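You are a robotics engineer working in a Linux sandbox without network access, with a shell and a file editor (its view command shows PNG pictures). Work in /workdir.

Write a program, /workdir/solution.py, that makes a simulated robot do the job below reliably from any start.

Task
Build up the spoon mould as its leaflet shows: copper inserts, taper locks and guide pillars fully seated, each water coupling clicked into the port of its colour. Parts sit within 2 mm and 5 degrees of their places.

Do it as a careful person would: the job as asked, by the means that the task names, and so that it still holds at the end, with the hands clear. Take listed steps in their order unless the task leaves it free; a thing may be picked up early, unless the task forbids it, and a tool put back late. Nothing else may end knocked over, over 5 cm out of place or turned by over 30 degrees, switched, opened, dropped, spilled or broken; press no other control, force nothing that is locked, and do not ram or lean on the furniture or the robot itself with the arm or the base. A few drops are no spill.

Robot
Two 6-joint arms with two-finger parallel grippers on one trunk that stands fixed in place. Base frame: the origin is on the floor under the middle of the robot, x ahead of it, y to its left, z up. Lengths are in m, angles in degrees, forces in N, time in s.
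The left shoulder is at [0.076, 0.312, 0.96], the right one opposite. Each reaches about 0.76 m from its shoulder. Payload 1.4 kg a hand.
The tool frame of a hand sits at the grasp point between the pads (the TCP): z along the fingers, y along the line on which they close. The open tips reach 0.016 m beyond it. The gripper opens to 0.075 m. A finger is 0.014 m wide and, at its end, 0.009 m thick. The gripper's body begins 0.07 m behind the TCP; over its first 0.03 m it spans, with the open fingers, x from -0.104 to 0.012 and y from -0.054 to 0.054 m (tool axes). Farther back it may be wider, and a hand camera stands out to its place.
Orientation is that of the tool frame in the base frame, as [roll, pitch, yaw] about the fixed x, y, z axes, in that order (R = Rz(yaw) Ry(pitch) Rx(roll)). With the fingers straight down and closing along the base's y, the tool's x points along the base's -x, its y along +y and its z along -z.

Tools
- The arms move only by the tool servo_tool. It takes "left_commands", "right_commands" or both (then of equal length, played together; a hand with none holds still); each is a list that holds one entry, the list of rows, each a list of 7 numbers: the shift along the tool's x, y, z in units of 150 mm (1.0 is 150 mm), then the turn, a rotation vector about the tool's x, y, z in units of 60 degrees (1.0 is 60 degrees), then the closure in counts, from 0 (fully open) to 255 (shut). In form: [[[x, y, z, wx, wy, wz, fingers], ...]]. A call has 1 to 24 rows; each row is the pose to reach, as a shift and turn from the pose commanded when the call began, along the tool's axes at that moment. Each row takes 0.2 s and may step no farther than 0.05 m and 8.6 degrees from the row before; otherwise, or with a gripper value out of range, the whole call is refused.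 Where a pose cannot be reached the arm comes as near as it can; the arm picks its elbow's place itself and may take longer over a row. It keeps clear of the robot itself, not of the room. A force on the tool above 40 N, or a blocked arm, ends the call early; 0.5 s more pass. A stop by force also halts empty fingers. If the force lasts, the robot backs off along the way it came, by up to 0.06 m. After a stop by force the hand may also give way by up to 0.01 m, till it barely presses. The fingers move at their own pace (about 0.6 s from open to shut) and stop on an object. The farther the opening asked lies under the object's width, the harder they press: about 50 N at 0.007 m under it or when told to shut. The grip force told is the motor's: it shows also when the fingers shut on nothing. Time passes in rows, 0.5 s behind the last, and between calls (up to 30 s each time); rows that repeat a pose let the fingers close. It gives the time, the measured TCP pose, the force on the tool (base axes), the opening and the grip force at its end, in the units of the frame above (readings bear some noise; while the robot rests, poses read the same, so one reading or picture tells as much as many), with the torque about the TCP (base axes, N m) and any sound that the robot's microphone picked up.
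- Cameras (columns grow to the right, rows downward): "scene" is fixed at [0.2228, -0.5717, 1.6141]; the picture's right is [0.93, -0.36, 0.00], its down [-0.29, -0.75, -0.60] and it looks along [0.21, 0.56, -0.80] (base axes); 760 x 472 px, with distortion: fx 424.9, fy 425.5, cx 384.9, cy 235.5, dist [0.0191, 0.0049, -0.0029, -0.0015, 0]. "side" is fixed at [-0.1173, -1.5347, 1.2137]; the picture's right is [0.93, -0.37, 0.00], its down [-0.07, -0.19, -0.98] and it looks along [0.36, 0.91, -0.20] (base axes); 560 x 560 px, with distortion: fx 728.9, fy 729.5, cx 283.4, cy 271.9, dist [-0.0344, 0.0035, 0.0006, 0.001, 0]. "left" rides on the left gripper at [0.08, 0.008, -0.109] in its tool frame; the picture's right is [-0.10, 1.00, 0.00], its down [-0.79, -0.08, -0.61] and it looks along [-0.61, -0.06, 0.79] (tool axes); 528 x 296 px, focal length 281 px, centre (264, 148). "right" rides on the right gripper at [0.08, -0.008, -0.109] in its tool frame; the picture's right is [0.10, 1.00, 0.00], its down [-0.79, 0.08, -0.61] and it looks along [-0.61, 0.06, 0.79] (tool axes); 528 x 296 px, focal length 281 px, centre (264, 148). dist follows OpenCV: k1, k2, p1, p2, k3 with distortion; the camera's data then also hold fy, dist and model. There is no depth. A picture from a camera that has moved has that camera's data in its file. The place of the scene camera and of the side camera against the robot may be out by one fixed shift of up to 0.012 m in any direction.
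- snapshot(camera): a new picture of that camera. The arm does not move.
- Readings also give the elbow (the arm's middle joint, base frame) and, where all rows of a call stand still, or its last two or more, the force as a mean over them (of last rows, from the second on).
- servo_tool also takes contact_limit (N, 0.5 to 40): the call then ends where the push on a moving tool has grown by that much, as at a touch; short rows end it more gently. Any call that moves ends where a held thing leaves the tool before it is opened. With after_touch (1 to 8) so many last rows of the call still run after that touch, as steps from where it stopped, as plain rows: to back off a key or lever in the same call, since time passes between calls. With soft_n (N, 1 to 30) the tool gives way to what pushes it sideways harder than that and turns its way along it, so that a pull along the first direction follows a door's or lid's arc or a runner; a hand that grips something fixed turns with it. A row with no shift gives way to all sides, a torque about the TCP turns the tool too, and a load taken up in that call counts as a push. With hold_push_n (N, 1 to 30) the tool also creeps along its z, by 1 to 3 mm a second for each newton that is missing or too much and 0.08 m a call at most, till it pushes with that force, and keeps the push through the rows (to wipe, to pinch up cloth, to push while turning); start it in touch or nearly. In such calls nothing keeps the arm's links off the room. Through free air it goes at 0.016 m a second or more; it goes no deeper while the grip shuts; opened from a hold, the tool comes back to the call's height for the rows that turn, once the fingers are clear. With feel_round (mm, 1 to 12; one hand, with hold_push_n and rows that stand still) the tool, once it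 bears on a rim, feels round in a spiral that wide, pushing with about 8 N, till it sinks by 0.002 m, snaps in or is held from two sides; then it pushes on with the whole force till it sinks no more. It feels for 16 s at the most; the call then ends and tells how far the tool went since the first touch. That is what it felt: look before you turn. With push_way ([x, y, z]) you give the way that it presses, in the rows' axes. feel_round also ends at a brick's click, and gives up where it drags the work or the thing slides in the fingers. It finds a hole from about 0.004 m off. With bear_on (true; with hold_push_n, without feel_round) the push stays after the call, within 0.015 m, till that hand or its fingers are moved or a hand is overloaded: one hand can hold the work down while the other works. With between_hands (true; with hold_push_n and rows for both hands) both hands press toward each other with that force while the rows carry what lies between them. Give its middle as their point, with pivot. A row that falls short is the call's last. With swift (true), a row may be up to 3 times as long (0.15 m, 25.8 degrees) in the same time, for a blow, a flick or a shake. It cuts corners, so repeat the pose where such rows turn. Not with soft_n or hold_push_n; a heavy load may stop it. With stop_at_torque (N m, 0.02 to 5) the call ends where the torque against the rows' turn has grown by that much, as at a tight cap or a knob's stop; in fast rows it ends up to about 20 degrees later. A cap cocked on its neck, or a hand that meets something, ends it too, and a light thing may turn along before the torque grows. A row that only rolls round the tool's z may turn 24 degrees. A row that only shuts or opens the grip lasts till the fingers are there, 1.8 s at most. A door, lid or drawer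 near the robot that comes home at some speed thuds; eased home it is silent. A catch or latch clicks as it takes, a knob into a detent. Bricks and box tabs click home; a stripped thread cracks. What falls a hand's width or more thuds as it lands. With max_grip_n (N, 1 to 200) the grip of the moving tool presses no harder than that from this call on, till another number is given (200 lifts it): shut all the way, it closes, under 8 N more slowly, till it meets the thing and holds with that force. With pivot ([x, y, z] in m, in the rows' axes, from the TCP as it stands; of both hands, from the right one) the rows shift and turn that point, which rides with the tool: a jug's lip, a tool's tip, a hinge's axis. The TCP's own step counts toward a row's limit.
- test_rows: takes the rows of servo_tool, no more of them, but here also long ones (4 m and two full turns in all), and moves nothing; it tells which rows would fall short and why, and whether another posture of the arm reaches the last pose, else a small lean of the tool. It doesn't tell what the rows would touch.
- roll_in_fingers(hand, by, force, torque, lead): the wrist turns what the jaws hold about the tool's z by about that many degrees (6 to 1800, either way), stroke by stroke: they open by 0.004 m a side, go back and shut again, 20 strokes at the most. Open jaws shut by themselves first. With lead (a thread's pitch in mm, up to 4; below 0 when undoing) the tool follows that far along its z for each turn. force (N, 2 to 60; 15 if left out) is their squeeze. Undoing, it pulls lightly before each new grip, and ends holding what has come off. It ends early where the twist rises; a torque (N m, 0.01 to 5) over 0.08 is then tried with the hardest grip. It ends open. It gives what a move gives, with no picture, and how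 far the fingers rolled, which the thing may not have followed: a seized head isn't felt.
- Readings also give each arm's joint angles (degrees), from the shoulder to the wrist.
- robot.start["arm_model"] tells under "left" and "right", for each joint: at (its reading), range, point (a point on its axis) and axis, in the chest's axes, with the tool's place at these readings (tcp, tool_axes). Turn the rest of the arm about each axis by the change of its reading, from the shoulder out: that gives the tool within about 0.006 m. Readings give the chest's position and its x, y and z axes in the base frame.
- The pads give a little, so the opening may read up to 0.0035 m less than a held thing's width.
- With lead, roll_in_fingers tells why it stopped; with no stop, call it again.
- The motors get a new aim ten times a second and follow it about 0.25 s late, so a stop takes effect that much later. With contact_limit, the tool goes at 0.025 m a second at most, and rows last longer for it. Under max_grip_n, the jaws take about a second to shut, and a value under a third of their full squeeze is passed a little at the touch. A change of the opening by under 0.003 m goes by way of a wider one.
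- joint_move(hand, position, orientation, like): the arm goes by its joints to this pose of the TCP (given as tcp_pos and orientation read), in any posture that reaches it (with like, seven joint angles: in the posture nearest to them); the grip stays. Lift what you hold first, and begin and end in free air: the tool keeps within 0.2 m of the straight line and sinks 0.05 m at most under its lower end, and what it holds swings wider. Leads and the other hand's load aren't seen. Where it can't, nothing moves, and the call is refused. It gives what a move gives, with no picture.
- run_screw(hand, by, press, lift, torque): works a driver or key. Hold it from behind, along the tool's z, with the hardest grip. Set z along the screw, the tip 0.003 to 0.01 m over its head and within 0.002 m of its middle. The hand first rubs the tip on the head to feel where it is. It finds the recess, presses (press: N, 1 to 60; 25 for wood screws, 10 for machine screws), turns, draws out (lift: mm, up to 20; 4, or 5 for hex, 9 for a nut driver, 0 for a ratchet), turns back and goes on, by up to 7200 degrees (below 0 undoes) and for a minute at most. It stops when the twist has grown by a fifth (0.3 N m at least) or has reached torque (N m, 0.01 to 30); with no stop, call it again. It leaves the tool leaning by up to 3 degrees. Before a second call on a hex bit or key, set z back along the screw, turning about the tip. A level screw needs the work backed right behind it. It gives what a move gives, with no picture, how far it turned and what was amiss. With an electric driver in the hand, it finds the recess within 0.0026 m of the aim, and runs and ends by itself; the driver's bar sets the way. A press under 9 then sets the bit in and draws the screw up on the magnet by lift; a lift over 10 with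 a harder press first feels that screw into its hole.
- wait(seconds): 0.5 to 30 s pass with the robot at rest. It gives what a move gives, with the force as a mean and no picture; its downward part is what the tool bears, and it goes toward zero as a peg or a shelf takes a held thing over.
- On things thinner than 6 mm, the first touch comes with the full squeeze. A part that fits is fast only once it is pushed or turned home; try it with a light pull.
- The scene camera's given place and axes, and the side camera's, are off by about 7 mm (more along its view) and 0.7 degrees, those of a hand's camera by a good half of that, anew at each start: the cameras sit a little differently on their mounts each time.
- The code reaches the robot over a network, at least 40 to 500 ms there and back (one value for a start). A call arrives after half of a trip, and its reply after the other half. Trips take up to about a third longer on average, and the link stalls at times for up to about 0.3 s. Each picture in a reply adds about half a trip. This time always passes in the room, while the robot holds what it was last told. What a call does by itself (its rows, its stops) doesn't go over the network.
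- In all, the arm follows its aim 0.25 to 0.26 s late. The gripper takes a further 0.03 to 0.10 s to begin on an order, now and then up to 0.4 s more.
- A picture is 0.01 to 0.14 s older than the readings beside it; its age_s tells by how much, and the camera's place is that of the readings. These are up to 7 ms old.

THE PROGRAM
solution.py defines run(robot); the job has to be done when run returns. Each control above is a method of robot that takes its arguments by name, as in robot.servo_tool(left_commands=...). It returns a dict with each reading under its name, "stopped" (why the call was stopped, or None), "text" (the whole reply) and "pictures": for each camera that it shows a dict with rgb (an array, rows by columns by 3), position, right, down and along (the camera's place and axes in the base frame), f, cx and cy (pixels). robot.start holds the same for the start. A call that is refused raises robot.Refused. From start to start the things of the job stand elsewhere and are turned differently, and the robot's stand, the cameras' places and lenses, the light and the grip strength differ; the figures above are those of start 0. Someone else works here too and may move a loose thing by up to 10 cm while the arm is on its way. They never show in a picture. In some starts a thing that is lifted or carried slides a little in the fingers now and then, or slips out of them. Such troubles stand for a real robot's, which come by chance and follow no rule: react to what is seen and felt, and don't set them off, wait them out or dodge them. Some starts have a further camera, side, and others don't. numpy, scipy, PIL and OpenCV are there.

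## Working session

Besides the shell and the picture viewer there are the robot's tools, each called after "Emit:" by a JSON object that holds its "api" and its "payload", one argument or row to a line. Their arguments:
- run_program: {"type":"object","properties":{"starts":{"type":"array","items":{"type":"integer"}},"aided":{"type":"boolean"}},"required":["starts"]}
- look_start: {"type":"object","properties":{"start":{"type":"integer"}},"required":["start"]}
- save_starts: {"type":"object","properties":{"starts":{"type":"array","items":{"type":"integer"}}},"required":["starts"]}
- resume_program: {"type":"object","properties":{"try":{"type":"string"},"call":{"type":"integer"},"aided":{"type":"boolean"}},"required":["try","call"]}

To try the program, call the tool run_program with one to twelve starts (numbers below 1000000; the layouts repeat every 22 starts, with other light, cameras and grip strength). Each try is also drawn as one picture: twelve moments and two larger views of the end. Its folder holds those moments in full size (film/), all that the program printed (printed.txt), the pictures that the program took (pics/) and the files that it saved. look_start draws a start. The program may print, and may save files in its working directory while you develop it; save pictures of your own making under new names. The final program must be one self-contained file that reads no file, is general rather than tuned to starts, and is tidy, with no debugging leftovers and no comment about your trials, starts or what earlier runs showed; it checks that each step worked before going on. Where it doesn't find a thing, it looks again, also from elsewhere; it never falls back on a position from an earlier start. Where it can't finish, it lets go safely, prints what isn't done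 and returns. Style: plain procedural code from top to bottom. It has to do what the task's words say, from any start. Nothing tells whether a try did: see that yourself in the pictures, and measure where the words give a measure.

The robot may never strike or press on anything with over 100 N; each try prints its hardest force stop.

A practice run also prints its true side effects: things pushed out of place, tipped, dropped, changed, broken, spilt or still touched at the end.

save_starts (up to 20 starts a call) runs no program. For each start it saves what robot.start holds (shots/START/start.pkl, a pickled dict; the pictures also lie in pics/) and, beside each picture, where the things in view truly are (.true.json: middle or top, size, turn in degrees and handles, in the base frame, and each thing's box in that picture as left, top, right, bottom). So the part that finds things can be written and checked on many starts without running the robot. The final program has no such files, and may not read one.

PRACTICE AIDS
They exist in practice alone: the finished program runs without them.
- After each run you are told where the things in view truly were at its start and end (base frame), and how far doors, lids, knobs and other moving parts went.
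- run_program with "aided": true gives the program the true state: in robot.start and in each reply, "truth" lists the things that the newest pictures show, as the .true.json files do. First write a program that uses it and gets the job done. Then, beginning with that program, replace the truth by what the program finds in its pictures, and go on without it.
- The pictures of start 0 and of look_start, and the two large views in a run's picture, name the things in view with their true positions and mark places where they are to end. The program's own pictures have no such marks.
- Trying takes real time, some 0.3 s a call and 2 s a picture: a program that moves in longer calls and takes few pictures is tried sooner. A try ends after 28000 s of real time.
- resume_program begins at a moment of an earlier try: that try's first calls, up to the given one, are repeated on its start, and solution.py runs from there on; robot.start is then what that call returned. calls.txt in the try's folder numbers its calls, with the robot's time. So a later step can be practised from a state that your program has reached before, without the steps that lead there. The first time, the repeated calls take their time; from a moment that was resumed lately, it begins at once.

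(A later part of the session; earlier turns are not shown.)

```bash
cd /workdir; ls; wc -l src/*; cat mk.sh; cat src/9_work.py
```

```text
__pycache__
bak
base.py
chk.py
core.py
cr.py
dev.py
e100.py
e101.py
e102.py
e103.py
e104.py
e105.py
e106.py
e107.py
e108.py
e110.py
e111.py
e112.py
e113.py
e114.py
e115.py
e116.py
e117.py
e120.py
e121.py
e122.py
exp_048.py
exp_051.py
exp_off.py
ld.py
lg.sh
lst.py
mk.sh
mo.py
moulds.pkl
old
partfits.pkl
pics
runs
shots
solution.py
src
start0
sub.py
t10.py
t100.py
t101.py
t102.py
t103.py
t104.py
t105.py
t106.py
t107.py
t108.py
t11.py
t110.py
t111.py
t12.py
t13.py
t14.py
t15.py
t20.py
t21.py
t22.py
t23.py
t24.py
t25.py
t26.py
t27.py
t28.py
t29.py
t30.py
t31.py
t32.py
t33.py
t33b.py
t4.py
t40.py
t41.py
t42.py
t43.py
t44.py
t45.py
t46.py
t47.py
t48.py
t5.py
t50.py
t51.py
t52.py
t53.py
t54.py
t55.py
t56.py
t57.py
t58.py
t59.py
t6.py
t60.py
t61.py
t62.py
t63.py
t64.py
t65.py
t66.py
t67.py
t68.py
t69.py
t7.py
t70.py
t71.py
t72.py
t73.py
t74.py
t75.py
t76.py
t77.py
t78.py
t79.py
t8.py
t80.py
t81.py
t82.py
t83.py
t84.py
t85.py
t86.py
t87.py
t88.py
t89.py
t9.py
t90.py
t91.py
t92.py
t93.py
t94.py
t95.py
v
   214 src/1_core.py
   187 src/2_move.py
   206 src/3_see.py
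   150 src/4_mould.py
    84 src/5_parts.py
   196 src/6_room.py
   304 src/7_find.py
   323 src/8_plan.py
   242 src/9_look.py
   519 src/9_work.py
    61 src/9_zdev.py
  2486 total
#!/bin/bash
cd /workdir; cat src/[1-9]_*.py > solution.py; cp solution.py core.py; python -c "import core"
# ---------------------------------------------------------------- taking and seating a part

def see_held(arm, views):
    """Fits of the held part: as it sat in the fingers, and as it sits if it has slid."""
    part, hand = arm.held, tool_pose(arm)
    axes, pose = hand @ frame(p=GRIP_POINT), hand @ part.in_hand
    outline = open_outline(part.shape, pose, [block(np.eye(4), *box) for box in (PLATE, MANIFOLD)])
    moves = move_grid(axes, 0, 0, 0, span(0.002, 0.002), 0, span(0.002, 0.002))
    steady = search(views, outline, pose, moves, axes, [0.4, 0.4 * len(views) ** 2, 0.4, 0.0015, 0.001, 0.0015], 2)
    moves = move_grid(axes, 0, span(36, 4), 0, span(0.018, 0.002), 0, span(0.018, 0.002))
    slid = search(views, outline, pose, moves, axes, [1, 3, 1, 0.003, 0.001, 0.003], 3)
    note('   held', *[x for f in (steady, slid) for x in (round(f.share, 2), f.count, untwist(inverse(axes) @ f.pose @ inverse(pose) @ axes) * np.repeat([57.3, 1000], 3))]); mark(views, part, steady.pose) #DEV
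    steady.slid, slid.slid = False, True
    return slid if slid.share > steady.share + 0.15 and slid.count > 0.6 * steady.count else steady


def see_loose(part, views):
    """Correct a resting part's pose by new views of it. False if it is not there."""
    axes, outline = frame(p=apply(part.pose, heart(part.kind))), open_outline(part.shape, part.pose, scenery(part))
    tip, turns = 2 if part.fallen else 0.1, span(8, 4) if part.kind == 'insert' or part.fallen else 0
    spread = [tip, tip, 2, 0.0015, 0.0015, 0.0007 if views[0].placed else 0.0015]
    steady = fit(views, outline, part.pose, axes, spread, (6, 4, 3, 2, 2))
    moved = search(views, outline, part.pose, move_grid(axes, 0, 0, turns, span(0.006, 0.002), span(0.006, 0.002), 0), axes, spread, 3)
    found = moved if moved.share > max(0.7, steady.share + 0.15) and moved.count > 30 else steady
    shown = colours_at(views, apply(found.pose, part.shape.points * [0.7, 0.7, 1]), scenery(part))
    colour = (shown == COLOURS[part.kind][0]).sum() / max((shown != UNSEEN).sum(), 1)
    note('   loose', round(steady.share, 2), round(moved.share, 2), found.count, round(colour, 2), (found.pose - part.pose)[:3, 3] / MM, [bool(v.placed) for v in views]); mark(views, part, found.pose) #DEV
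    plain = COLOURS[part.kind][0] == STEEL or not colours_at(views, apply(found.pose, heart(part.kind))[None], scenery(part)).any()
    there = found.share > 0.55 and found.count > 15 and (colour > 0.1 or plain and found.share > 0.65 - 0.1 * (part.kind not in COUPLINGS))
    part.pose = found.pose if there else part.pose
    return there


def see_in_place(part, place, views):
    """How far a part stands above its seat, or None if it is not seen in its place."""
    depth, seat = SEAT_DEPTH[part.kind], seat_pose(place)
    whole = open_outline(part.shape, seat, scenery(part))
    moves = move_grid(seat, 0, 0, 0, 0, 0, np.arange(-0.001, depth + 0.003, 0.001))
    tip = 1.5 if part.kind == 'insert' else 0.3
    found = search(views, lambda eye: whole(eye)[whole(eye)[:, 2] > depth / MM - 0.1], seat, moves, seat, [tip, tip, 0.3, 0.0003, 0.0003, 0.003], 3)
    rise = (apply(found.pose, part.shape.points) - apply(seat, part.shape.points))[:, 2].mean()
    note('   in place', round(found.share, 2), found.count, 'rise', round(rise / MM, 1), 'lean', round(lean(found.pose), 1), (found.pose - seat)[:2, 3] / MM, [bool(v.placed) for v in views]); mark(views, part, found.pose) #DEV
    if found.share < (0.5 if part.seated else 0.6) or found.count < 15 or length((found.pose - seat)[:2, 3]) > 0.003:
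        return None
    part.pose, part.fallen = found.pose, False
    return rise


def grip_pose(move):
    return skewed(move.part.pose @ move.hold, move.skew)


def opening_for(move):
    """How wide the fingers come to a part: with as much room to it as to what stands beside it."""
    hand, things, least = grip_pose(move), scenery(move.part), skewed_width(move.width, move.skew)
    widths = np.minimum(least + np.arange(0.020, 0.005, -0.002), 0.075)
    return max(widths, key=lambda width: min((width - least) / 2, clearance(apply(hand, fingers_at(width)), things, floor=-1)))


def standoff(arm, hand, part):
    """A pose of the open hand above its grip, clear of the part and of its neighbours, and drawn in if the elbow needs that."""
    points, things = hand_points(0.075 * (1 - arm.closure / 255)), scenery(part)
    least = max(0.035, apply(part.pose, part.shape.points)[:, 2].max() - apply(hand, fingers_at(0))[:, 2].min() + 0.012)
    for height in least + np.arange(4) * 0.01:
        above = shifted(hand, UP * height)
        if clearance(apply(above, points), things) > 0.01 or joints_for(arm, shifted(above, UP * 0.01)) is None:
            break
    ahead, things = np.cross(hand[:3, 1], UP), things + part_blocks(part)
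    inward = ahead * np.sign(ahead @ (shoulder_of(arm) - hand[:3, 3]))
    enough = clearance(apply(hand, points), things, 0.004) - 0.001
    for draw in np.arange(0.003, 0.025, 0.003):
        way = np.vstack([apply(hand, points) + (UP * height + inward * draw) * share for share in (0.15, 0.3, 0.5, 0.75, 1)])
        if true_joints(arm, above)[0][2] > EASY_ELBOW + 6 or clearance(way, things) < enough:
            break
        above = shifted(hand, UP * height + inward * draw)
    return above


def line_up(arm, start, way, back):
    """Bring the pads to where these joint angles put them, each joint backing off and coming in along its way."""
    bias, rates = np.zeros(6), point_rates(arm, start, GRIP_POINT)
    for count, tolerance in enumerate(np.linspace(1.2, 3, 5) * MM):
        follow(arm, [start + bias - way * back * share for share in (0.7, 1, 1, 0.7, 0.45, 0.2, 0)], learning=0)
        miss = rates @ (arm.q - start)
        note('   lined', miss / MM, arm.q - start, way) #DEV
        if length(miss * [1, 1, 0.5]) < tolerance:
            break
        bias -= np.linalg.pinv(rates) @ miss / (count + 1.4)


def close_in(arm, hand, above):
    """Line the open fingers up over a part, and sink them round it with every joint going on the way it came.

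    Where they come to rest off their mark, they go up again and allow for that.
    """
    start, path, target = reach(arm, above), straight(arm, above, hand, 0.008), apply(hand, GRIP_POINT)
    sinking = np.where(path[-1] - start > [0, -0.2, 0, 0, 0, 0], 1, -1)
    way, allowance, stalls = np.r_[sinking[0], 1, sinking[2:]], np.zeros(6), 0
    for count, tolerance in enumerate(np.array([2.2, 2.6, 3.2, 4.0, 5.0]) * MM):
        line_up(arm, start, way, BACK_OFF + np.abs(path[0] - start))
        lead, expected = arm.aim - start + drag(arm, sinking, start) - drag(arm, way, start), path[-1] + arm.q - start
        drive(arm, [q + lead + allowance * (i + 1) / len(path) for i, q in enumerate(path)] + [path[-1] + lead + allowance])
        note('   sunk', (apply(tool_pose(arm), GRIP_POINT) - target) / MM, arm.q - path[-1]) #DEV
        allowance += (expected - arm.q) / (count + 1.5)
        short = creep_down(arm, GRIP_POINT, target[2] + MM)
        rest(arm)
        miss = apply(tool_pose(arm), GRIP_POINT) - target
        note('   at grip', miss / MM) #DEV
        on_table = target[2] < TABLE + 0.016 and 0.0012 < short < 0.005
        if length(miss[:2] if on_table else miss) < tolerance:
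            return
        stalls += short > 0.005
        if stalls == 2:
            break
        follow(arm, path[-2::-1] + [start], learning=0)
    raise RuntimeError('the fingers did not get to the part')


def home_in(arm, part):
    """Look at a part from the hand that is over it, and correct both by that. False if it is not where it was."""
    planned, view = part.pose, placed_view(arm, part)
    if not see_loose(part, [view]) and not part.confirmed:
        lose(part)
        return False
    change = apply(part.pose, heart(part.kind)) - apply(planned, heart(part.kind))
    if not view.placed and length(change) < 0.007:
        arm.fix, part.pose = shifted(arm.fix, -change), shifted(part.pose, -change)
        return True
    return length(change) < 0.004


def take(move):
    """Grip a part. False if it is not where it was."""
    arm, part = move.arm, move.part
    arm.closure = closure_for(opening_for(move))
    travel(arm, standoff(arm, grip_pose(move), part))
    if not home_in(arm, part):
        return False
    hand, pads = grip_pose(move), frame(p=GRIP_POINT)
    part.takes, part.confirmed = part.takes + 1, False
    S.failures.append(hand)
    close_in(arm, hand, standoff(arm, hand, part))
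    error = untwist(inverse(pads) @ inverse(tool_pose(arm)) @ hand @ pads)
    set_grip(arm, 0)
    note('   shut', arm.width) #DEV
    if not 0.6 * move.width < arm.width < move.width + 0.003 + min(length(move.skew), 24) / 4000:
        raise RuntimeError('the fingers did not close on the part')
    S.failures.pop()
    part.in_hand = pads @ twist(error * [0, 1, 0, 1, 0, 1]) @ inverse(pads) @ inverse(move.hold)
    arm.held, part.width, S.heard = part, arm.width, ''
    return True


def rise(arm, height):
    follow(arm, upright_path(arm, arm.q, height) or [arm.q])


def shove(move):
    """Shove a part along with the foot of the held pillar. It has to be looked for afterwards."""
    arm, part, hand = move.arm, move.part, move.hand
    above = tool_pose(arm, (upright_path(arm, reach(arm, hand), 0.03) or [reach(arm, hand)])[-1])
    travel(arm, above)
    hand_view(arm) #DEV
    follow(arm, straight(arm, above, hand, 0.005), learning=0)
    creep_down(arm, GRIP_POINT, apply(hand, GRIP_POINT)[2])
    note('   behind', (tool_pose(arm) - hand)[:3, 3] / MM, arm.q); S.robot.snapshot(camera='scene') #DEV
    S.failures.append(hand)
    part.pose, part.takes = shifted(part.pose, move.stroke / 2), 0
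    lose(part)
    follow(arm, straight(arm, hand, shifted(hand, move.stroke), 0.004), learning=0)
    note('   shoved', (tool_pose(arm) - hand)[:3, 3] / MM, move.stroke / MM, S.log[-2][4]); S.robot.snapshot(camera='scene') #DEV
    follow(arm, straight(arm, tool_pose(arm), shifted(hand, move.stroke * 0.85 + UP * 0.045)), learning=0)


def hover(arm, hand, point, height):
    """Bring a point of the hand this far above where it is to go, last by the shoulder alone."""
    q = reach(arm, hand)
    lift = np.array([0, 1, 0, 0, 0, 0]) / point_rates(arm, q, point)[2, 1]
    high = tool_pose(arm, q + lift * (height + 0.03))
    travel(arm, high)
    q = reach(arm, high)
    follow(arm, [q - lift * drop for drop in (0.012, 0.022, 0.03)])


def lower(arm, point, target):
    """Aim a point of the hand with the wrist, and let the shoulder lower it onto the target."""
    drop, start = settle(arm, point, target)[1] - arm.q[1], arm.q.copy()
    follow(arm, [start + [0, x, 0, 0, 0, 0] for x in (0.3 * drop, 0.6 * drop, drop, drop + 0.4, drop + 0.8)], learning=0)


def push(arm, hand, point, forces):
    """Go straight to a pose and push a point of the hand down with one force after another, stirring a little.

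    Yields how far the point is still above where it should be.
    """
    path = straight(arm, tool_pose(arm), hand, 0.005)
    follow(arm, path, learning=0)
    base = arm.aim
    for force in forces:
        force = min(force, most_push(arm, path[-1], point))
        aim = base + give(arm, path[-1], force, point) - give(arm, path[-1])
        stir = [aim + [0, 0, 0, a, b, 0] for a, b in ((0, 2), (2, 0), (0, -2), (-2, 0), (0, 0), (0, 0))]
        drive(arm, [(arm.aim + aim) / 2] + stir)
        short = apply(tool_pose(arm), point) - apply(hand, point)
        note(f'   push {force}', short / MM, S.log[-1][4]) #DEV
        yield short[2] + 0.0004 * force


def relax(arm):
    drive(arm, [(arm.aim + arm.q) / 2, arm.q])


def let_go(arm):
    """Open the fingers, draw back and return a view of the part."""
    part = arm.held
    relax(arm)
    arm.held, part.in_hand = None, None
    set_grip(arm, min(0.075, part.width + 0.011))
    follow(arm, straight(arm, tool_pose(arm), standoff(arm, tool_pose(arm), part)))
    return placed_view(arm, part)


def helper_view(arm, target):
    """A view of the held part from the side, by the other hand's camera."""
    helper, hand = other_arm(arm), tool_pose(arm)
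    if not go_to_view(helper, target, 0.32, 30, 0, bearing(hand[:3, 2] - hand[:3, 0]) + arm.side * 75):
        return []
    view = placed_view(helper)
    park(helper)
    return [view] if view.placed else []


def bring(move, helped):
    """Carry the part over its goal and see how it sits in the fingers. False if that calls for a new plan."""
    arm, part, planned = move.arm, move.part, move.part.in_hand
    hover(arm, move.goal @ inverse(planned), planned[:3, 3], 0.02 if part.kind == 'insert' else 0.015)
    views = [placed_view(arm)]
    note('   hover', (part.pose - move.goal)[:3, 3] / MM, bool(views[0].placed), untwist(inverse(tool_pose(arm)) @ inverse(arm.fix) @ tool_pose(arm)) * np.repeat([57.3, 1000], 3)) #DEV
    found = see_held(arm, views)
    if helped or found.slid or found.share < 0.55:
        found = see_held(arm, views + helper_view(arm, move.goal[:3, 3] + UP * 0.02))
    part.doubts = part.doubts + 1 if found.share < 0.45 else 0
    if part.doubts:
        return part.doubts > 1
    part.pose, part.in_hand = found.pose, inverse(tool_pose(arm)) @ found.pose
    change = untwist(inverse(planned) @ part.in_hand)
    return length(change[:2]) < math.radians(3.5) and length(change[3:]) < 0.006


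def set_down(move):
    """Put the held part on the table and let go."""
    arm, part = move.arm, move.part
    follow(arm, straight(arm, tool_pose(arm), shifted(move.goal, -UP * 0.003) @ inverse(part.in_hand), 0.005), learning=0)
    note('   down', (tool_pose(arm) @ part.in_hand - move.goal)[:3, 3] / MM, lean(tool_pose(arm) @ part.in_hand), lean(move.goal)) #DEV
    creep_down(arm, part.in_hand[:3, 3], move.goal[2, 3])
    note('   down', (tool_pose(arm) @ part.in_hand - move.goal)[:3, 3] / MM) #DEV
    move.goal[:2, 3] = (tool_pose(arm) @ part.in_hand)[:2, 3]
    part.pose, part.fallen = move.goal, lean(move.goal) > 20
    part.takes -= 1
    if not see_loose(part, [let_go(arm)]):
        lose(part)


def free_depth(move):
    """How deep the hand can take the part into its place before it meets something."""
    part, things = move.part, scenery(move.part)
    for depth in np.arange(SEAT_DEPTH[part.kind], move.depth, -0.001):
        hand = shifted(move.goal, -UP * depth) @ inverse(part.in_hand)
        if clearance(apply(hand, fingers_at(part.width + 0.011)), things) > 0.001 and clearance(apply(hand, BODY_POINTS * MM), things) > 0.005:
            return depth
    return move.depth


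def seat(move):
    """Put the held part into its place and let go. False if it missed the opening and is still in the fingers."""
    arm, part, place = move.arm, move.part, move.place
    foot, depth = part.in_hand[:3, 3], free_depth(move)
    aside = [(0, 0), (0, 0), (2, 0), (-2, 0), (0, 2), (0, -2)][place.misses % 6]
    S.settles = [] #DEV
    lower(arm, foot, (place.mouth + [*aside, 0]) * MM)
    note('   settle', S.settles, 'down', apply(tool_pose(arm), foot) / MM - place.mouth, 'lean', round(lean(tool_pose(arm) @ part.in_hand), 1), 'depth', round(depth / MM)) #DEV
    first = min(depth, 0.008)
    entered = any(short < max(first - 0.0035, 0.0015) for short in push(arm, shifted(move.goal, -UP * first) @ inverse(part.in_hand), foot, (2, 5, 9)))
    if not entered:
        place.misses += 1
        rise(arm, 0.03)
        return False
    if depth > first + 0.001:
        coupling = part.kind in COUPLINGS
        forces = (8, 13, 19, 26) if coupling else (3, 7)
        for short in push(arm, shifted(move.goal, -UP * depth) @ inverse(part.in_hand), foot, forces):
            if 'snap' in S.heard if coupling else short < 0.0015:
                break
    relax(arm)
    if depth > 0.004 and 'snap' not in S.heard:
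        view = placed_view(arm)
        found = see_held(arm, [view])
        note('   inside', found.pose[:3, 3] / MM - place.mouth, bool(view.placed)) #DEV
        if view.placed and found.share > 0.55 and found.pose[2, 3] > move.goal[2, 3] - 0.001:
            place.misses += 1
            rise(arm, 0.03)
            return False
    part.pose = shifted(move.goal, -UP * depth)
    check_seat(part, place, let_go(arm))
    return True


def check_seat(part, place, view):
    """See whether a part is home, and press it home if it is not."""
    coupling = part.kind in COUPLINGS
    for force in (10, 18, 28, 0):
        views = [view] if view and view.placed else []
        level = views and abs(bearing([length((view.pose - part.pose)[:2, 3]), view.pose[2, 3] - 0.02])) < 38
        height = see_in_place(part, place, views) if level else None
        for swing, steepness in ((-20, 28), (30, 28), (-60, 42)):
            if height is None or height > 0.0012 and steepness < 40:
                views += look_at(place.mouth * MM + UP * 0.01, 0.2, steepness, [swing], part)
                height = see_in_place(part, place, [one for one in views if one.placed] or views) if views else None
        if height is None:
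            lose(part)
            return
        silent = coupling and 'snap' not in S.heard
        if silent and force == 10:
            check_ends(part)
        if part.fallen:
            return
        if height < 0.0015 and not (silent and force):
            part.seated, place.part = True, part
            return
        view = press(part, force) if force else None


def press(part, force):
    """Press on a part's top with the shut fingertips. Returns a view of it afterwards, or None if it is out of reach."""
    top, field = apply(part.pose, UP * part.shape.height), distance_field(bodies(part), S.field)
    tip = np.array([0.005, 0.0, 0.016])
    tilts, headings = (x.ravel() for x in np.meshgrid(range(0, 66, 5), range(0, 360, 15)))
    hands = np.array([frame(hand_axes(heading, tilt), top) @ frame(p=-tip) for tilt, heading in zip(tilts, headings)])
    costs = np.array([strain(arm, shifted(hands, -UP * 0.004), 0, field) + np.abs(tilts - 15) / 20 for arm in S.arms])
    if costs.min() == math.inf:
        return None
    arm, hand = S.arms[costs.min(1).argmin()], hands[costs.min(0).argmin()]
    arm.closure = 255
    hover(arm, hand, tip, 0.015)
    placed_view(arm, part)
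    lower(arm, tip, top)
    list(push(arm, shifted(hand, -UP * 0.004), tip, (force / 2, force)))
    relax(arm)
    rise(arm, 0.02)
    arm.closure = closure_for(0.05)
    follow(arm, straight(arm, tool_pose(arm), standoff(arm, hand, part)))
    return placed_view(arm, part)


def recover():
    """After a stop or a slip: bring the aims back to the arms, open empty hands and lift them clear."""
    for arm in S.arms:
        if arm.aim is None:
            read(S.robot.wait(seconds=1))
        if arm.held is not None and (not holding(arm) or arm.held.kind in COUPLINGS and 'snap' in S.heard):
            arm.held.pose = tool_pose(arm) @ arm.held.in_hand
            lose(arm.held)
            arm.held = None
        if arm.aim is None:
            joint_move(arm, np.clip(arm.reading, JOINT_LOW, JOINT_HIGH))
        if arm.held is None and tool_pose(arm)[2, 3] < 0.1:
            set_grip(arm, min(0.075, arm.width + 0.012))
        if tool_pose(arm)[2, 3] < 0.1:
            rise(arm, 0.04)


def carry_out(move):
    arm, part = move.arm, move.part
    note('MOVE', part.kind, part.pose[:2, 3] / MM, '->', move.goal[:2, 3] / MM, arm.name, round(move.cost, 1), move.note) #DEV
    if move.stroke is not None:
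        if take(move.grab):
            shove(move)
    elif (arm.held or take(move)) and bring(move, move.place is not None and move.place.misses > 0):
        seat(move) if move.place else set_down(move)


def held_parts():
    return [arm.held for arm in S.arms if arm.held]


def attempt(step, *arguments):
    """Do a step, after getting clear if the last one went wrong. Returns what it returns, or None if it goes wrong."""
    try:
        if S.trouble:
            recover()
        S.trouble = False
        return step(*arguments)
    except (RuntimeError, S.robot.Refused) as trouble:
        print('Trying again:', trouble)
        S.trouble = True
        return None


def recover_parts(place):
    """Find the parts that are lost; one that was last at the mouth of the place may have gone in."""
    for part in lost_parts():
        if part.kind == place.kind and part.last_spot is not None and length((part.last_spot - place.mouth * MM)[:2]) < 0.02:
            part.pose = mouth_pose(place)
            check_seat(part, place, None)
    if any(not part.searches or part.kind == place.kind for part in lost_parts()):
        search_table([])


def work_on(place):
    """One step towards filling a place. True if it is filled or nothing is left to try."""
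    if any(part.doubts == 1 for part in held_parts()):
        empty_hands()
    if not held_parts():
        recover_parts(place)
    move = None if place.part else choose_move(place)
    if move is not None:
        carry_out(move)
    return move is None or place.part is not None


def put_aside(part):
    """One step towards setting a part down on the free table. False if there is no way."""
    move = best_move(part, None, field_without(part), 2 if part.in_hand is not None else stops_for(part))
    if move.cost < math.inf:
        carry_out(move)
    return move.cost < math.inf


def empty_hands():
    """One step towards setting a held part down. True once the hands are empty."""
    for part in held_parts():
        put_aside(part)
    return not held_parts()


def free_up(part):
    """One step towards getting a part out before the others shut it in. True if that needs no more."""
    if part.pose is None and not part.searches and not held_parts():
        search_table([])
    return part.pose is None or not (part.in_hand is not None or shut_in(part)) or not put_aside(part)


def repeat(step, times, *arguments):
    return any(attempt(step, *arguments) for _ in range(times))


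def fill(place):
    repeat(work_on, 16, place)
    repeat(empty_hands, 4)


def inspect():
    """Look the mould over from both sides, and see to any part that is not home."""
    views = [view for y in (0.07, -0.07) for view in look_at(np.array([0, y, 0.01]), 0.26, 30, (-25, 25))]
    for place in [place for place in S.places if place.part]:
        part = place.part
        height = see_in_place(part, place, views)
        if height is None or height > 0.0015:
            part.seated, place.part, S.heard = False, None, 'snap'
            check_seat(part, place, None)
    return True


def clear_hands():
    for arm in S.arms:
        park(arm)
    return True


def begin(robot):
    S.robot, S.places, S.arms = robot, new_places(), [new_arm('left', 1), new_arm('right', -1)]
    S.parts = [Record(kind=place.kind, shape=SHAPES[place.kind], pose=None, in_hand=None, width=0.0, fallen=False, seated=False,
                      takes=0, doubts=0, searches=0, confirmed=False, last_spot=None) for place in S.places]
    S.heard, S.trouble, S.failures, S.caution = '', False, [], 0.045
    S.leaflet = frame(rot_y(LEAFLET_LEAN), (0.125, -0.04, TABLE))
    S.log, S.views, S.settles, S.clock = [], [], [], 0 #DEV
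    read(robot.start)


def get_ready():
    mould = locate_mould()
    if mould is None:
        return False
    S.base = inverse(frame(rot_z(bearing(mould[:3, 0])), [*mould[:2, 3], PLATE_HEIGHT]))
    for arm in S.arms:
        calibrate(arm)
        joint_move(arm, rest_joints(arm))
    views = survey(S.arms[0]) + survey(S.arms[1])
    S.leaflet = find_leaflet(views)
    S.field = distance_field(fixtures())
    note('leaflet', S.log[-1][1:], 'mould', mould[:3, 3], [len(a.sights) for a in S.arms]) #DEV
    surveyed() #DEV
    attempt(search_table, views)
    S.caution = 0.03
    return True


def build():
    for _ in range(2):
        for place in S.places:
            if place.part is None:
                fill(place)
        repeat(inspect, 2)
        if all(place.part for place in S.places):
            break


def run(robot):
    begin(robot)
    if not get_ready():
        print('Not done: the mould was not found.')
        return
    for part in S.parts:
        repeat(free_up, 5, part)
        repeat(empty_hands, 4)
    build()
    repeat(clear_hands, 3)
    empty = [place.kind for place in S.places if place.part is None]
    print('Not done: ' + ', '.join(empty) if empty else 'The mould is built up.')
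```

```bash
cd /workdir; cat src/9_zdev.py; cat src/1_core.py; cat src/2_move.py
```

```text
import pickle,glob,json,sys,time,os,traceback
np.set_printoptions(precision=1,suppress=True,linewidth=190,legacy='1.25')
T0=time.time()
import resource
def note(*a): print(*a) if a[0].startswith(' ') else print(*a,f'[t={S.clock:.0f} real={time.time()-T0:.0f} cpu={time.process_time():.0f} m={resource.getrusage(0).ru_maxrss//1024} v={len(S.views)}]')
def mark(views,part,pose):
    for v in views: v.marks=edge_pixels(v,part.shape.outline,pose)[1]
def keep(view):
    S.views.append(view)
    if len(S.views)>50:
        for v in S.views[:-44]: v.image=v.ridges=v.labels=v.depths=v.bare=v.plain=None
    if time.process_time()>1500 or S.clock>4000: raise TimeoutError('dev limit')
def surveyed():
    dump('S0.pkl')
    if os.path.exists('/workdir/survey_only'): raise TimeoutError('survey only')
def dump(name='S.pkl'):
    vs=[Record(**{k:(cv2.imencode('.jpg',x,[1,97,cv2.IMWRITE_JPEG_SAMPLING_FACTOR,cv2.IMWRITE_JPEG_SAMPLING_FACTOR_444])[1] if k=='rgb' and name=='S.pkl' else cv2.imencode('.png',x)[1] if k=='free' else x) for k,x in vars(v).items() if k not in('image','ridges','labels','depths','bare','plain')}) for v in S.views]
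    for p in S.parts: p.shape=None
    pickle.dump({**{k:x for k,x in vars(S).items() if k not in('robot','field')},'views':vs},open(name,'wb'))
    for p in S.parts: p.shape=SHAPES[p.kind]
def revive(v):
    v.image=cv2.GaussianBlur(np.sqrt(v.rgb.astype(np.float32)*255),(0,0),.6);v.ridges=edge_field(v.image,.8,1.3);v.tolerance=edge_tolerance(v.image)
    if getattr(getattr(v,'arm',None),'table',None) is not None: label(v)
def restore(f,live=True):
    for k,x in pickle.load(open(f,'rb')).items(): setattr(S,k,x)
    for p in S.parts: p.shape=SHAPES[p.kind];p.searches=getattr(p,'searches',0)
    for v in S.views:
        if v.rgb.ndim<3: v.rgb=cv2.imdecode(v.rgb,1)
        if v.free.ndim<2 or v.free.shape[1]==1: v.free=cv2.imdecode(v.free,0)
    for v in S.views if live else []: revive(v)
KIND={'cavity insert':'insert','guide pillar':'pillar','thick guide pillar':'thick','taper lock':'lock','blue water coupling':'blue','red water coupling':'red'}
def true_mould():
    M=inverse(S.base)
    if abs(bearing(M[:3,0]))>20: return frame(rot_z(-45),[.443,-.159,.78])
    return frame(None,[round((M[0,3]-.025)/.05)*.05+.025,round(M[1,3]/.05)*.05,.78])
def true_parts(n):
    th={};B=inverse(true_mould())
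    for f in glob.glob(f'/workdir/shots/{n%22}/pics/*.true.json'):
        for t in json.load(open(f))['things']:
            if t['name'] in KIND: th[tuple(t['centre'])]=t
    return [Record(kind=KIND[t['name']],shape=SHAPES[KIND[t['name']]],seated=False,in_hand=None,takes=0,last_spot=None,fallen=bool(t['tilt']),tilt=t['tilt'],pose=B@frame(rot_z(t['yaw']),np.array(t['centre'])-[0,0,t['size'][2]/2])) for k,t in sorted(th.items())]
def said(reply):
    S.clock=reply['time_s']
    extra=[l for l in reply['text'].split('\n') if l and not l.startswith(('time_s','left_','right_','chest')) and 'joints allow' not in l and 'stops so far' not in l[:20] or 'stopped in' in l]
    if extra: print('   SAID',reply['time_s'],' | '.join(extra)[:300])
_run=run;_fill=fill
def fill(place):
    if place is S.places[0]: dump('S1.pkl')
    _fill(place)
def run(robot):
    import contextlib
    with open('log.txt','w',buffering=1) as f,contextlib.redirect_stdout(f):
        try:
            if os.path.exists('/workdir/exp.py'): S.robot=robot;exec(open('/workdir/exp.py').read(),globals())
            else: _run(robot)
        except TimeoutError as e: print(e)
        except Exception: traceback.print_exc(file=f)
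        finally: note('END');dump()
    L=open('log.txt').read().split('\n');print('\n'.join([' / '.join(l.split(': ')[-1][:22] for l in L if l.startswith('Trying'))[:300]]+[l[:200] for l in L[-3:]]))
"""Build up the spoon mould: inserts, taper locks, water couplings, guide pillars.

All planning is done in the mould's own frame: origin in the middle of the plate's top face,
x towards the leaflet, y towards the water ports, z up. Lengths are in metres unless a name
or comment says mm; joint angles are in degrees.
"""
import math
from itertools import chain, product
from types import SimpleNamespace as Record

import cv2
import numpy as np
from scipy.ndimage import map_coordinates
from scipy.optimize import least_squares
from scipy.spatial.transform import Rotation

MM = 0.001
PLATE_HEIGHT = 0.78
TABLE = -0.040
UP = np.array([0.0, 0.0, 1.0])

# What is known during one run: the robot, its arms, the parts and the places.
S = Record()


# ---------------------------------------------------------------- geometry

def turn(vector):
    return cv2.Rodrigues(np.asarray(vector, float))[0]


def turn_vector(R):
    return Rotation.from_matrix(R[:3, :3]).as_rotvec()


def rot_x(degrees):
    return turn([math.radians(degrees), 0, 0])


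def rot_y(degrees):
    return turn([0, math.radians(degrees), 0])


def rot_z(degrees):
    return turn([0, 0, math.radians(degrees)])


def frame(R=None, p=(0, 0, 0)):
    M = np.eye(4)
    if R is not None:
        M[:3, :3] = R
    M[:3, 3] = p
    return M


def inverse(M):
    return frame(M[:3, :3].T, -M[:3, :3].T @ M[:3, 3])


def apply(M, points):
    return (np.reshape(points, (-1, 3)) @ M[:3, :3].T + M[:3, 3]).reshape(np.shape(points))


def apply_each(poses, points):
    return points @ poses[:, :3, :3].transpose(0, 2, 1) + poses[:, None, :3, 3]


def shifted(M, by):
    moved = M.copy()
    moved[..., :3, 3] += by
    return moved


def twist(x):
    return frame(turn(x[:3]), x[3:6])


def untwist(M):
    return np.r_[turn_vector(M), M[:3, 3]]


def length(v):
    return np.linalg.norm(v, axis=-1)


def bearing(v):
    return math.degrees(math.atan2(v[1], v[0]))


def lean(M):
    """Angle between a thing's own z axis and the vertical."""
    return math.degrees(math.acos(np.clip(M[2, 2], -1, 1)))


def hand_axes(heading, tilt):
    """Fingers closing level, leaning from straight down towards the heading by tilt."""
    return rot_z(heading) @ rot_y(-tilt) @ np.diag([-1.0, 1.0, -1.0])


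# ---------------------------------------------------------------- arm model

UPPER_ARM, FOREARM, FOREARM_BEND = 0.264, math.hypot(0.245, 0.06), math.atan2(0.06, 0.245)
WRIST_TO_TCP = np.array([0.044, 0.0, 0.1663])
JOINT_LOW = np.array([-140, -80, 22, -83, 10, -113])
JOINT_HIGH = np.array([165, 110, 165, 83, 170, 113])
CAMERA_MOUNT = frame(Rotation.from_matrix([[-0.0977, -0.7871, -0.6091], [0.9952, -0.0773, -0.0598],
                                           [0.0, -0.6120, 0.7909]]).as_matrix(), [0.0803, 0.0077, -0.1089])


def links(side, q):
    """Elbow, wrist and tool pose in the base frame for six joint angles."""
    R = rot_z(-side * q[0])
    shoulder = np.array([0.06, 0.3 * side, 0.96]) + R @ [0.02, 0, 0]
    R = R @ rot_y(q[1])
    elbow = shoulder + R @ [0, 0, UPPER_ARM]
    R = R @ rot_y(q[2] - 90)
    wrist = elbow + R @ [0.245, 0, 0.06]
    R = R @ rot_y(q[3])
    flange = wrist + R @ [0.074, 0, 0]
    R = R @ rot_z(side * (q[4] - 90)) @ rot_x(-side * q[5]) @ rot_y(90)
    return elbow, wrist, frame(R, flange + R @ WRIST_TO_TCP)


def forward(side, q):
    return links(side, q)[2]


def backward(side, M):
    """Joint angles for one or many tool poses in the base frame; NaN where a pose is out of reach."""
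    x, y, z = np.moveaxis(M[..., :3, 3] - M[..., :3, :3] @ WRIST_TO_TCP - [0.06, 0.3 * side, 0.96], -1, 0)
    swing = np.arctan2(y, x)
    c, s, up = np.cos(swing)[..., None], np.sin(swing)[..., None], M[..., 2, :3]
    ahead, aside = c * M[..., 0, :3] + s * M[..., 1, :3], c * M[..., 1, :3] - s * M[..., 0, :3]
    pitch, yaw = np.arctan2(-up[..., 2], ahead[..., 2]), np.arcsin(np.clip(aside[..., 2], -1, 1))
    out, rise = np.hypot(x, y) - 0.02 - 0.074 * np.cos(pitch), z + 0.074 * np.sin(pitch)
    cosine = (out ** 2 + rise ** 2 - UPPER_ARM ** 2 - FOREARM ** 2) / (2 * UPPER_ARM * FOREARM)
    bend = np.arccos(np.where(np.abs(cosine) <= 1, cosine, np.nan))
    q2 = np.arctan2(out, rise) - np.arctan2(FOREARM * np.sin(bend), UPPER_ARM + FOREARM * cosine)
    q3 = bend + FOREARM_BEND
    along = np.cos(pitch) * ahead[..., 0] - np.sin(pitch) * up[..., 0]
    across = np.sin(pitch) * ahead[..., 0] + np.cos(pitch) * up[..., 0]
    roll = np.arctan2(np.cos(yaw) * aside[..., 0] - np.sin(yaw) * along, -across)
    return np.degrees(np.stack([-side * swing, q2, q3, pitch - q2 - q3 + math.pi / 2, math.pi / 2 + side * yaw, -side * roll], -1))


def droop(q):
    """How far the joints give under the arm's own weight without the readings showing it."""
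    upper, fore, hand = np.moveaxis(np.sin(np.radians(np.cumsum(q[..., 1:4], -1))), -1, 0)
    none = np.zeros_like(upper)
    return np.stack([none, 0.56 * upper - 0.55 * fore + 0.12 * hand, 0.88 * fore + 0.1 * hand, 0.31 * hand, none, none], -1)


def shortfall(arm, q, undo=False):
    """Change of the joints by which an arm falls short of its readings as its elbow straightens, or the reverse.

    The readings are off by a shift that goes with the wrist's offsets, and a straight elbow cannot make that up.
    """
    swing, bend = np.radians(q[..., 0]), np.radians(q[..., 2]) - FOREARM_BEND
    shift = (0.0039 * arm.offset[3] + 0.0033) * np.cos(swing) + 0.0015 * arm.offset[4] * np.sin(swing)
    shift, slack = shift * np.sin(np.radians(q[..., 1]) + bend / 2) / (UPPER_ARM + FOREARM), 1 - np.cos(bend / 2)
    if undo:
        slack = (slack + np.sqrt(np.where(slack > np.abs(shift), slack ** 2 - shift ** 2, np.nan))) / 2
    else:
        slack = slack + np.minimum(shift ** 2 / (4 * slack + 1e-9), np.abs(shift))
    return np.degrees(2 * np.arccos(1 - slack) - bend)[..., None] * [0, -0.49, 1, -0.51, 0, 0]


def unfixed_pose(arm, q):
    q = q + arm.offset + droop(q + arm.offset)
    return arm.base @ forward(arm.side, q + shortfall(arm, q)) @ arm.wrist


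def tool_pose(arm, q=None):
    """Where the tool truly is, in the mould's frame, at the given or the last read joint angles."""
    return arm.fix @ unfixed_pose(arm, arm.q if q is None else q)


def true_joints(arm, M):
    """Joint readings that put the tool truly at one or many poses, and how far they are from their limits."""
    q = backward(arm.side, inverse(arm.fix @ arm.base) @ M @ inverse(arm.wrist))
    q = q + shortfall(arm, q, True)
    q = q - droop(q) - arm.offset
    return q, np.nan_to_num(np.minimum(q - JOINT_LOW, JOINT_HIGH - q), nan=-1.0)


def joints_for(arm, M):
    """Joint readings that put the tool truly at M, or None."""
    q, spare = true_joints(arm, M)
    return q if spare.min() > 0 else None


def point_rates(arm, q, point):
    """How a point of the tool moves per degree of each joint (3 by 6)."""
    here = apply(tool_pose(arm, q), point)
    return np.array([apply(tool_pose(arm, q + 0.01 * step), point) - here for step in np.eye(6)]).T / 0.01


def shoulder_of(arm):
    return apply(arm.base, [0.06, 0.3 * arm.side, 0.96])


def other_arm(arm):
    return S.arms[arm is S.arms[0]]


def new_arm(name, side):
    mirror = np.diag([1.0, side, 1.0, 1.0])
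    mount = mirror @ CAMERA_MOUNT @ np.diag([side, 1.0, 1.0, 1.0])
    return Record(name=name, side=side, mount=mount, base=None, offset=np.zeros(6), wrist=np.eye(4), fix=np.eye(4),
                  calibration=np.zeros(18), sights=[], reading=np.zeros(6), slack=np.zeros(6), q=None, aim=None,
                  closure=0, width=0.075, table=None, held=None,
                  drag={1: np.array([0.35, 1.6, 0.9, 1.3, 1.2, 0.9]), -1: np.array([0.35, 2.1, 1.3, 1.3, 1.2, 0.9])})


# ---------------------------------------------------------------- moving an arm

# The joints are springs with dry friction: an aim has to lie beyond the wanted angle by the
# joint's drag, and by the give under whatever load the hand bears.
STIFFNESS = np.array([80.0, 80.0, 80.0, 10.0, 10.0, 10.0])
PLAY = np.array([0.13, 0.11, 0.10, 0.08, 0.12, 0.0])
# How far the hand yields to each newton without the readings showing it.
SAG = 0.0005
# How far each joint draws back before it comes in again from one side.
BACK_OFF = np.array([0.6, 1.2, 0.8, 1.0, 1.0, 1.0])
# With the elbow straighter than this the arm is hard to steer, and friction reads as a large force.
EASY_ELBOW = 42


def read(reply):
    for arm in S.arms:
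        R = Rotation.from_euler('xyz', reply[arm.name + '_orientation'], degrees=True).as_matrix()
        q = backward(arm.side, frame(R, reply[arm.name + '_tcp_pos']))
        q = q if q[2] > 35 else np.delete(reply[arm.name + '_joint angles'], 2)
        arm.slack = np.clip(arm.slack + q - arm.reading, -PLAY, PLAY)
        arm.reading, arm.q, arm.width = q, q - arm.slack, reply[arm.name + '_gripper_width']
    return reply


def check_move(arm, reply, aim):
    """Take in the reply to a move. Raises if it was cut short, which leaves the arm's aim unknown."""
    read(reply)
    S.heard += ' '.join(line for line in reply['text'].splitlines() if line.startswith('heard'))
    S.log.append(('drive', arm.name, aim, arm.reading, reply[arm.name + '_ft_force'], reply['time_s'], reply['stopped'])); said(reply) #DEV
    arm.aim = None if reply['stopped'] or 'out of reach' in reply['text'] else aim
    if arm.aim is None:
        raise RuntimeError(f'the {arm.name} arm was stopped: ' + (reply['stopped'] or 'out of reach'))
    if arm.held is not None and not holding(arm):
        raise RuntimeError(f'the part has left the {arm.name} hand')


def joint_move(arm, q):
    """Go to joint angles by the robot's own joint move, which also puts the aim at a known place."""
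    M = forward(arm.side, q)
    angles = Rotation.from_matrix(M[:3, :3]).as_euler('xyz', degrees=True)
    reply = S.robot.joint_move(hand=arm.name, position=M[:3, 3].tolist(), orientation=angles.tolist(),
                               like=np.insert(q, 2, 0).tolist())
    check_move(arm, reply, q)


def drive(arm, aims):
    """Play a list of joint aims, a row each or more where the step is long."""
    steps, last = [], arm.aim
    for aim in aims:
        for count in range(1, 200):
            part = [last + (aim - last) * i / count for i in range(count + 1)]
            poses = [forward(arm.side, q) for q in part]
            moves = np.array([untwist(inverse(a) @ b) for a, b in zip(poses, poses[1:])])
            if length(moves[:, 3:]).max() < 0.048 and length(moves[:, :3]).max() < math.radians(8.3):
                break
        steps += part[1:]
        last = aim
    for first in range(0, len(steps), 24):
        batch = steps[first:first + 24]
        back = inverse(forward(arm.side, arm.aim))
        moves = [untwist(back @ forward(arm.side, q)) for q in batch]
        rows = [(m[3:] / 0.15).tolist() + (m[:3] / math.radians(60)).tolist() + [arm.closure] for m in moves]
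        check_move(arm, S.robot.servo_tool(**{arm.name + '_commands': [rows]}), batch[-1])


def holding(arm):
    return arm.held is not None and arm.width > 0.55 * arm.held.width


def give(arm, q, push=0.0, point=(0, 0, 0)):
    """Extra joint aim that carries the held part and pushes a point of the tool down by push newtons."""
    torque = -push * point_rates(arm, q, point)[2] if push else np.zeros(6)
    if arm.held is not None:
        torque = torque + arm.held.shape.weight * point_rates(arm, q, arm.held.in_hand[:3, 3])[2]
    return np.degrees(np.degrees(torque) / STIFFNESS)


def most_push(arm, q, point):
    """The hardest push down that keeps the aim so near to the tool that the robot does not take it for blocked."""
    return 10 * 0.12 / length(point_rates(arm, q, (0, 0, 0)) @ (give(arm, q, 10, point) - give(arm, q)))


def burden(q):
    """Each joint's drag as a share of its usual one: the shoulder's grows with the reach."""
    out = np.sin(np.radians(np.cumsum(q[1:4])) - [0, FOREARM_BEND, 0]) @ [UPPER_ARM, FOREARM, 0.15]
    return np.array([1, 0.42 + 1.3 * abs(out), 1, 1, 1, 1])


def drag(arm, way, q):
    return burden(q) * (arm.drag[1] * (1 + way) - arm.drag[-1] * (1 - way)) / 2


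def follow(arm, path, learning=0.2):
    """Move through joint angles, leading each joint by its drag, and learn the drag from where it ends."""
    aims, last, way, run = [], arm.q, np.zeros(6), np.zeros(6)
    for q in path:
        step = q - last
        moves = np.abs(step) > 0.12
        run = np.where(moves & (np.sign(step) != way), 0, run) + np.abs(step) * moves
        way = np.where(moves, np.sign(step), way)
        last = np.where(moves, q, last)
        aims.append(last + drag(arm, way, q) + give(arm, q))
    drive(arm, aims + aims[-1:])
    arm.slack = np.where(run > 0.5, way * PLAY, arm.slack)
    arm.q = arm.reading - arm.slack
    short = (last - arm.q) * way / burden(last)
    S.log.append(('follow', arm.name, last, aims[-1], arm.q, way, run, arm.held and arm.held.shape.weight)) #DEV
    for sign in (1, -1):
        learn = (way == sign) & (run > 1.0) & (np.abs(short) < 1.5) & (last[2] > EASY_ELBOW)
        arm.drag[sign] = np.clip(arm.drag[sign] + learning * short * learn, 0.1, 3.0)


def rest(arm):
    """Take the lead off the joints, which else creep on whenever the fingers shake them. A straight arm is best left alone."""
    if arm.q[2] > EASY_ELBOW + 2:
        follow(arm, [arm.q])


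def joint_line(start, end, step=7.0):
    count = max(1, math.ceil(np.abs(end - start).max() / step))
    return [start + (end - start) * i / count for i in range(1, count + 1)]


def reach_near(arm, M):
    """Joint angles for a pose, with the hand leaning a little otherwise if that is what it takes; or None."""
    for extra in (0, 1, 2, 4, 7, 10, 14, 19, 25, -5, -10, -20):
        q = joints_for(arm, M @ frame(rot_y(-extra)))
        if q is not None:
            return q
    return None


def reach(arm, M):
    q = reach_near(arm, M)
    if q is None:
        raise RuntimeError(f'a pose is out of the {arm.name} arm\'s reach')
    return q


def straight(arm, start, end, step=0.012):
    """Joint angles along a straight way between two tool poses."""
    move = untwist(inverse(start) @ end)
    count = max(1, math.ceil(max(length(move[3:]) / step, length(move[:3]) / 0.08)))
    return [reach(arm, start @ twist(move * i / count)) for i in range(1, count + 1)]


def closure_for(width):
    return int(np.clip(round(255 * (1 - width / 0.075)), 0, 255))


def set_grip(arm, width):
    arm.closure = closure_for(width)
    drive(arm, [arm.aim])


def creep_down(arm, point, height):
    """Let the shoulder lower a point of the tool to a height that it has stopped just short of. Returns how far it is still short."""
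    for _ in range(3):
        high = apply(tool_pose(arm), point)[2] - height
        if 0.0012 < high < 0.015:
            drive(arm, [arm.aim - [0, min(high, 0.006) / point_rates(arm, arm.q, point)[2, 1], 0, 0, 0, 0]] * 2)
    return apply(tool_pose(arm), point)[2] - height


def settle(arm, point, target):
    """Aim a point of the tool with the two light wrist joints, so that the shoulder alone lowers it onto the target.

    Returns the joint angles at the target. Each try backs off and comes in from the same side.
    """
    bias, tries = np.zeros(6), np.zeros(6)
    side = np.r_[0, 0, 0, np.sign(point_rates(arm, arm.q, point)[2, 3:5]), 0]
    for tolerance in np.r_[np.linspace(0.6, 1.3, 10) * MM, math.inf]:
        q = arm.q.copy()
        for _ in range(2):
            rates = point_rates(arm, q, point)
            q[[1, 3, 4]] += np.linalg.solve(rates[:, [1, 3, 4]], target - apply(tool_pose(arm, q), point))
        miss = rates * np.where(side != 0, q - arm.q, 0)
        S.log.append(('settle', arm.name, length(miss.sum(1)) / MM)); S.settles.append(round(float(length(miss.sum(1)) / MM), 1)) #DEV
        if length(miss.sum(1)) < tolerance:
            return q
        moves = length(miss.T) > tolerance / 2
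        above = np.where(moves, q, arm.q)
        follow(arm, [above + moves * (bias + share * side) for share in (1.0, 1.3, 0.6, 0)], learning=0)
        tries += moves
        bias += moves * (above - arm.q) / (tries + 0.3)
```

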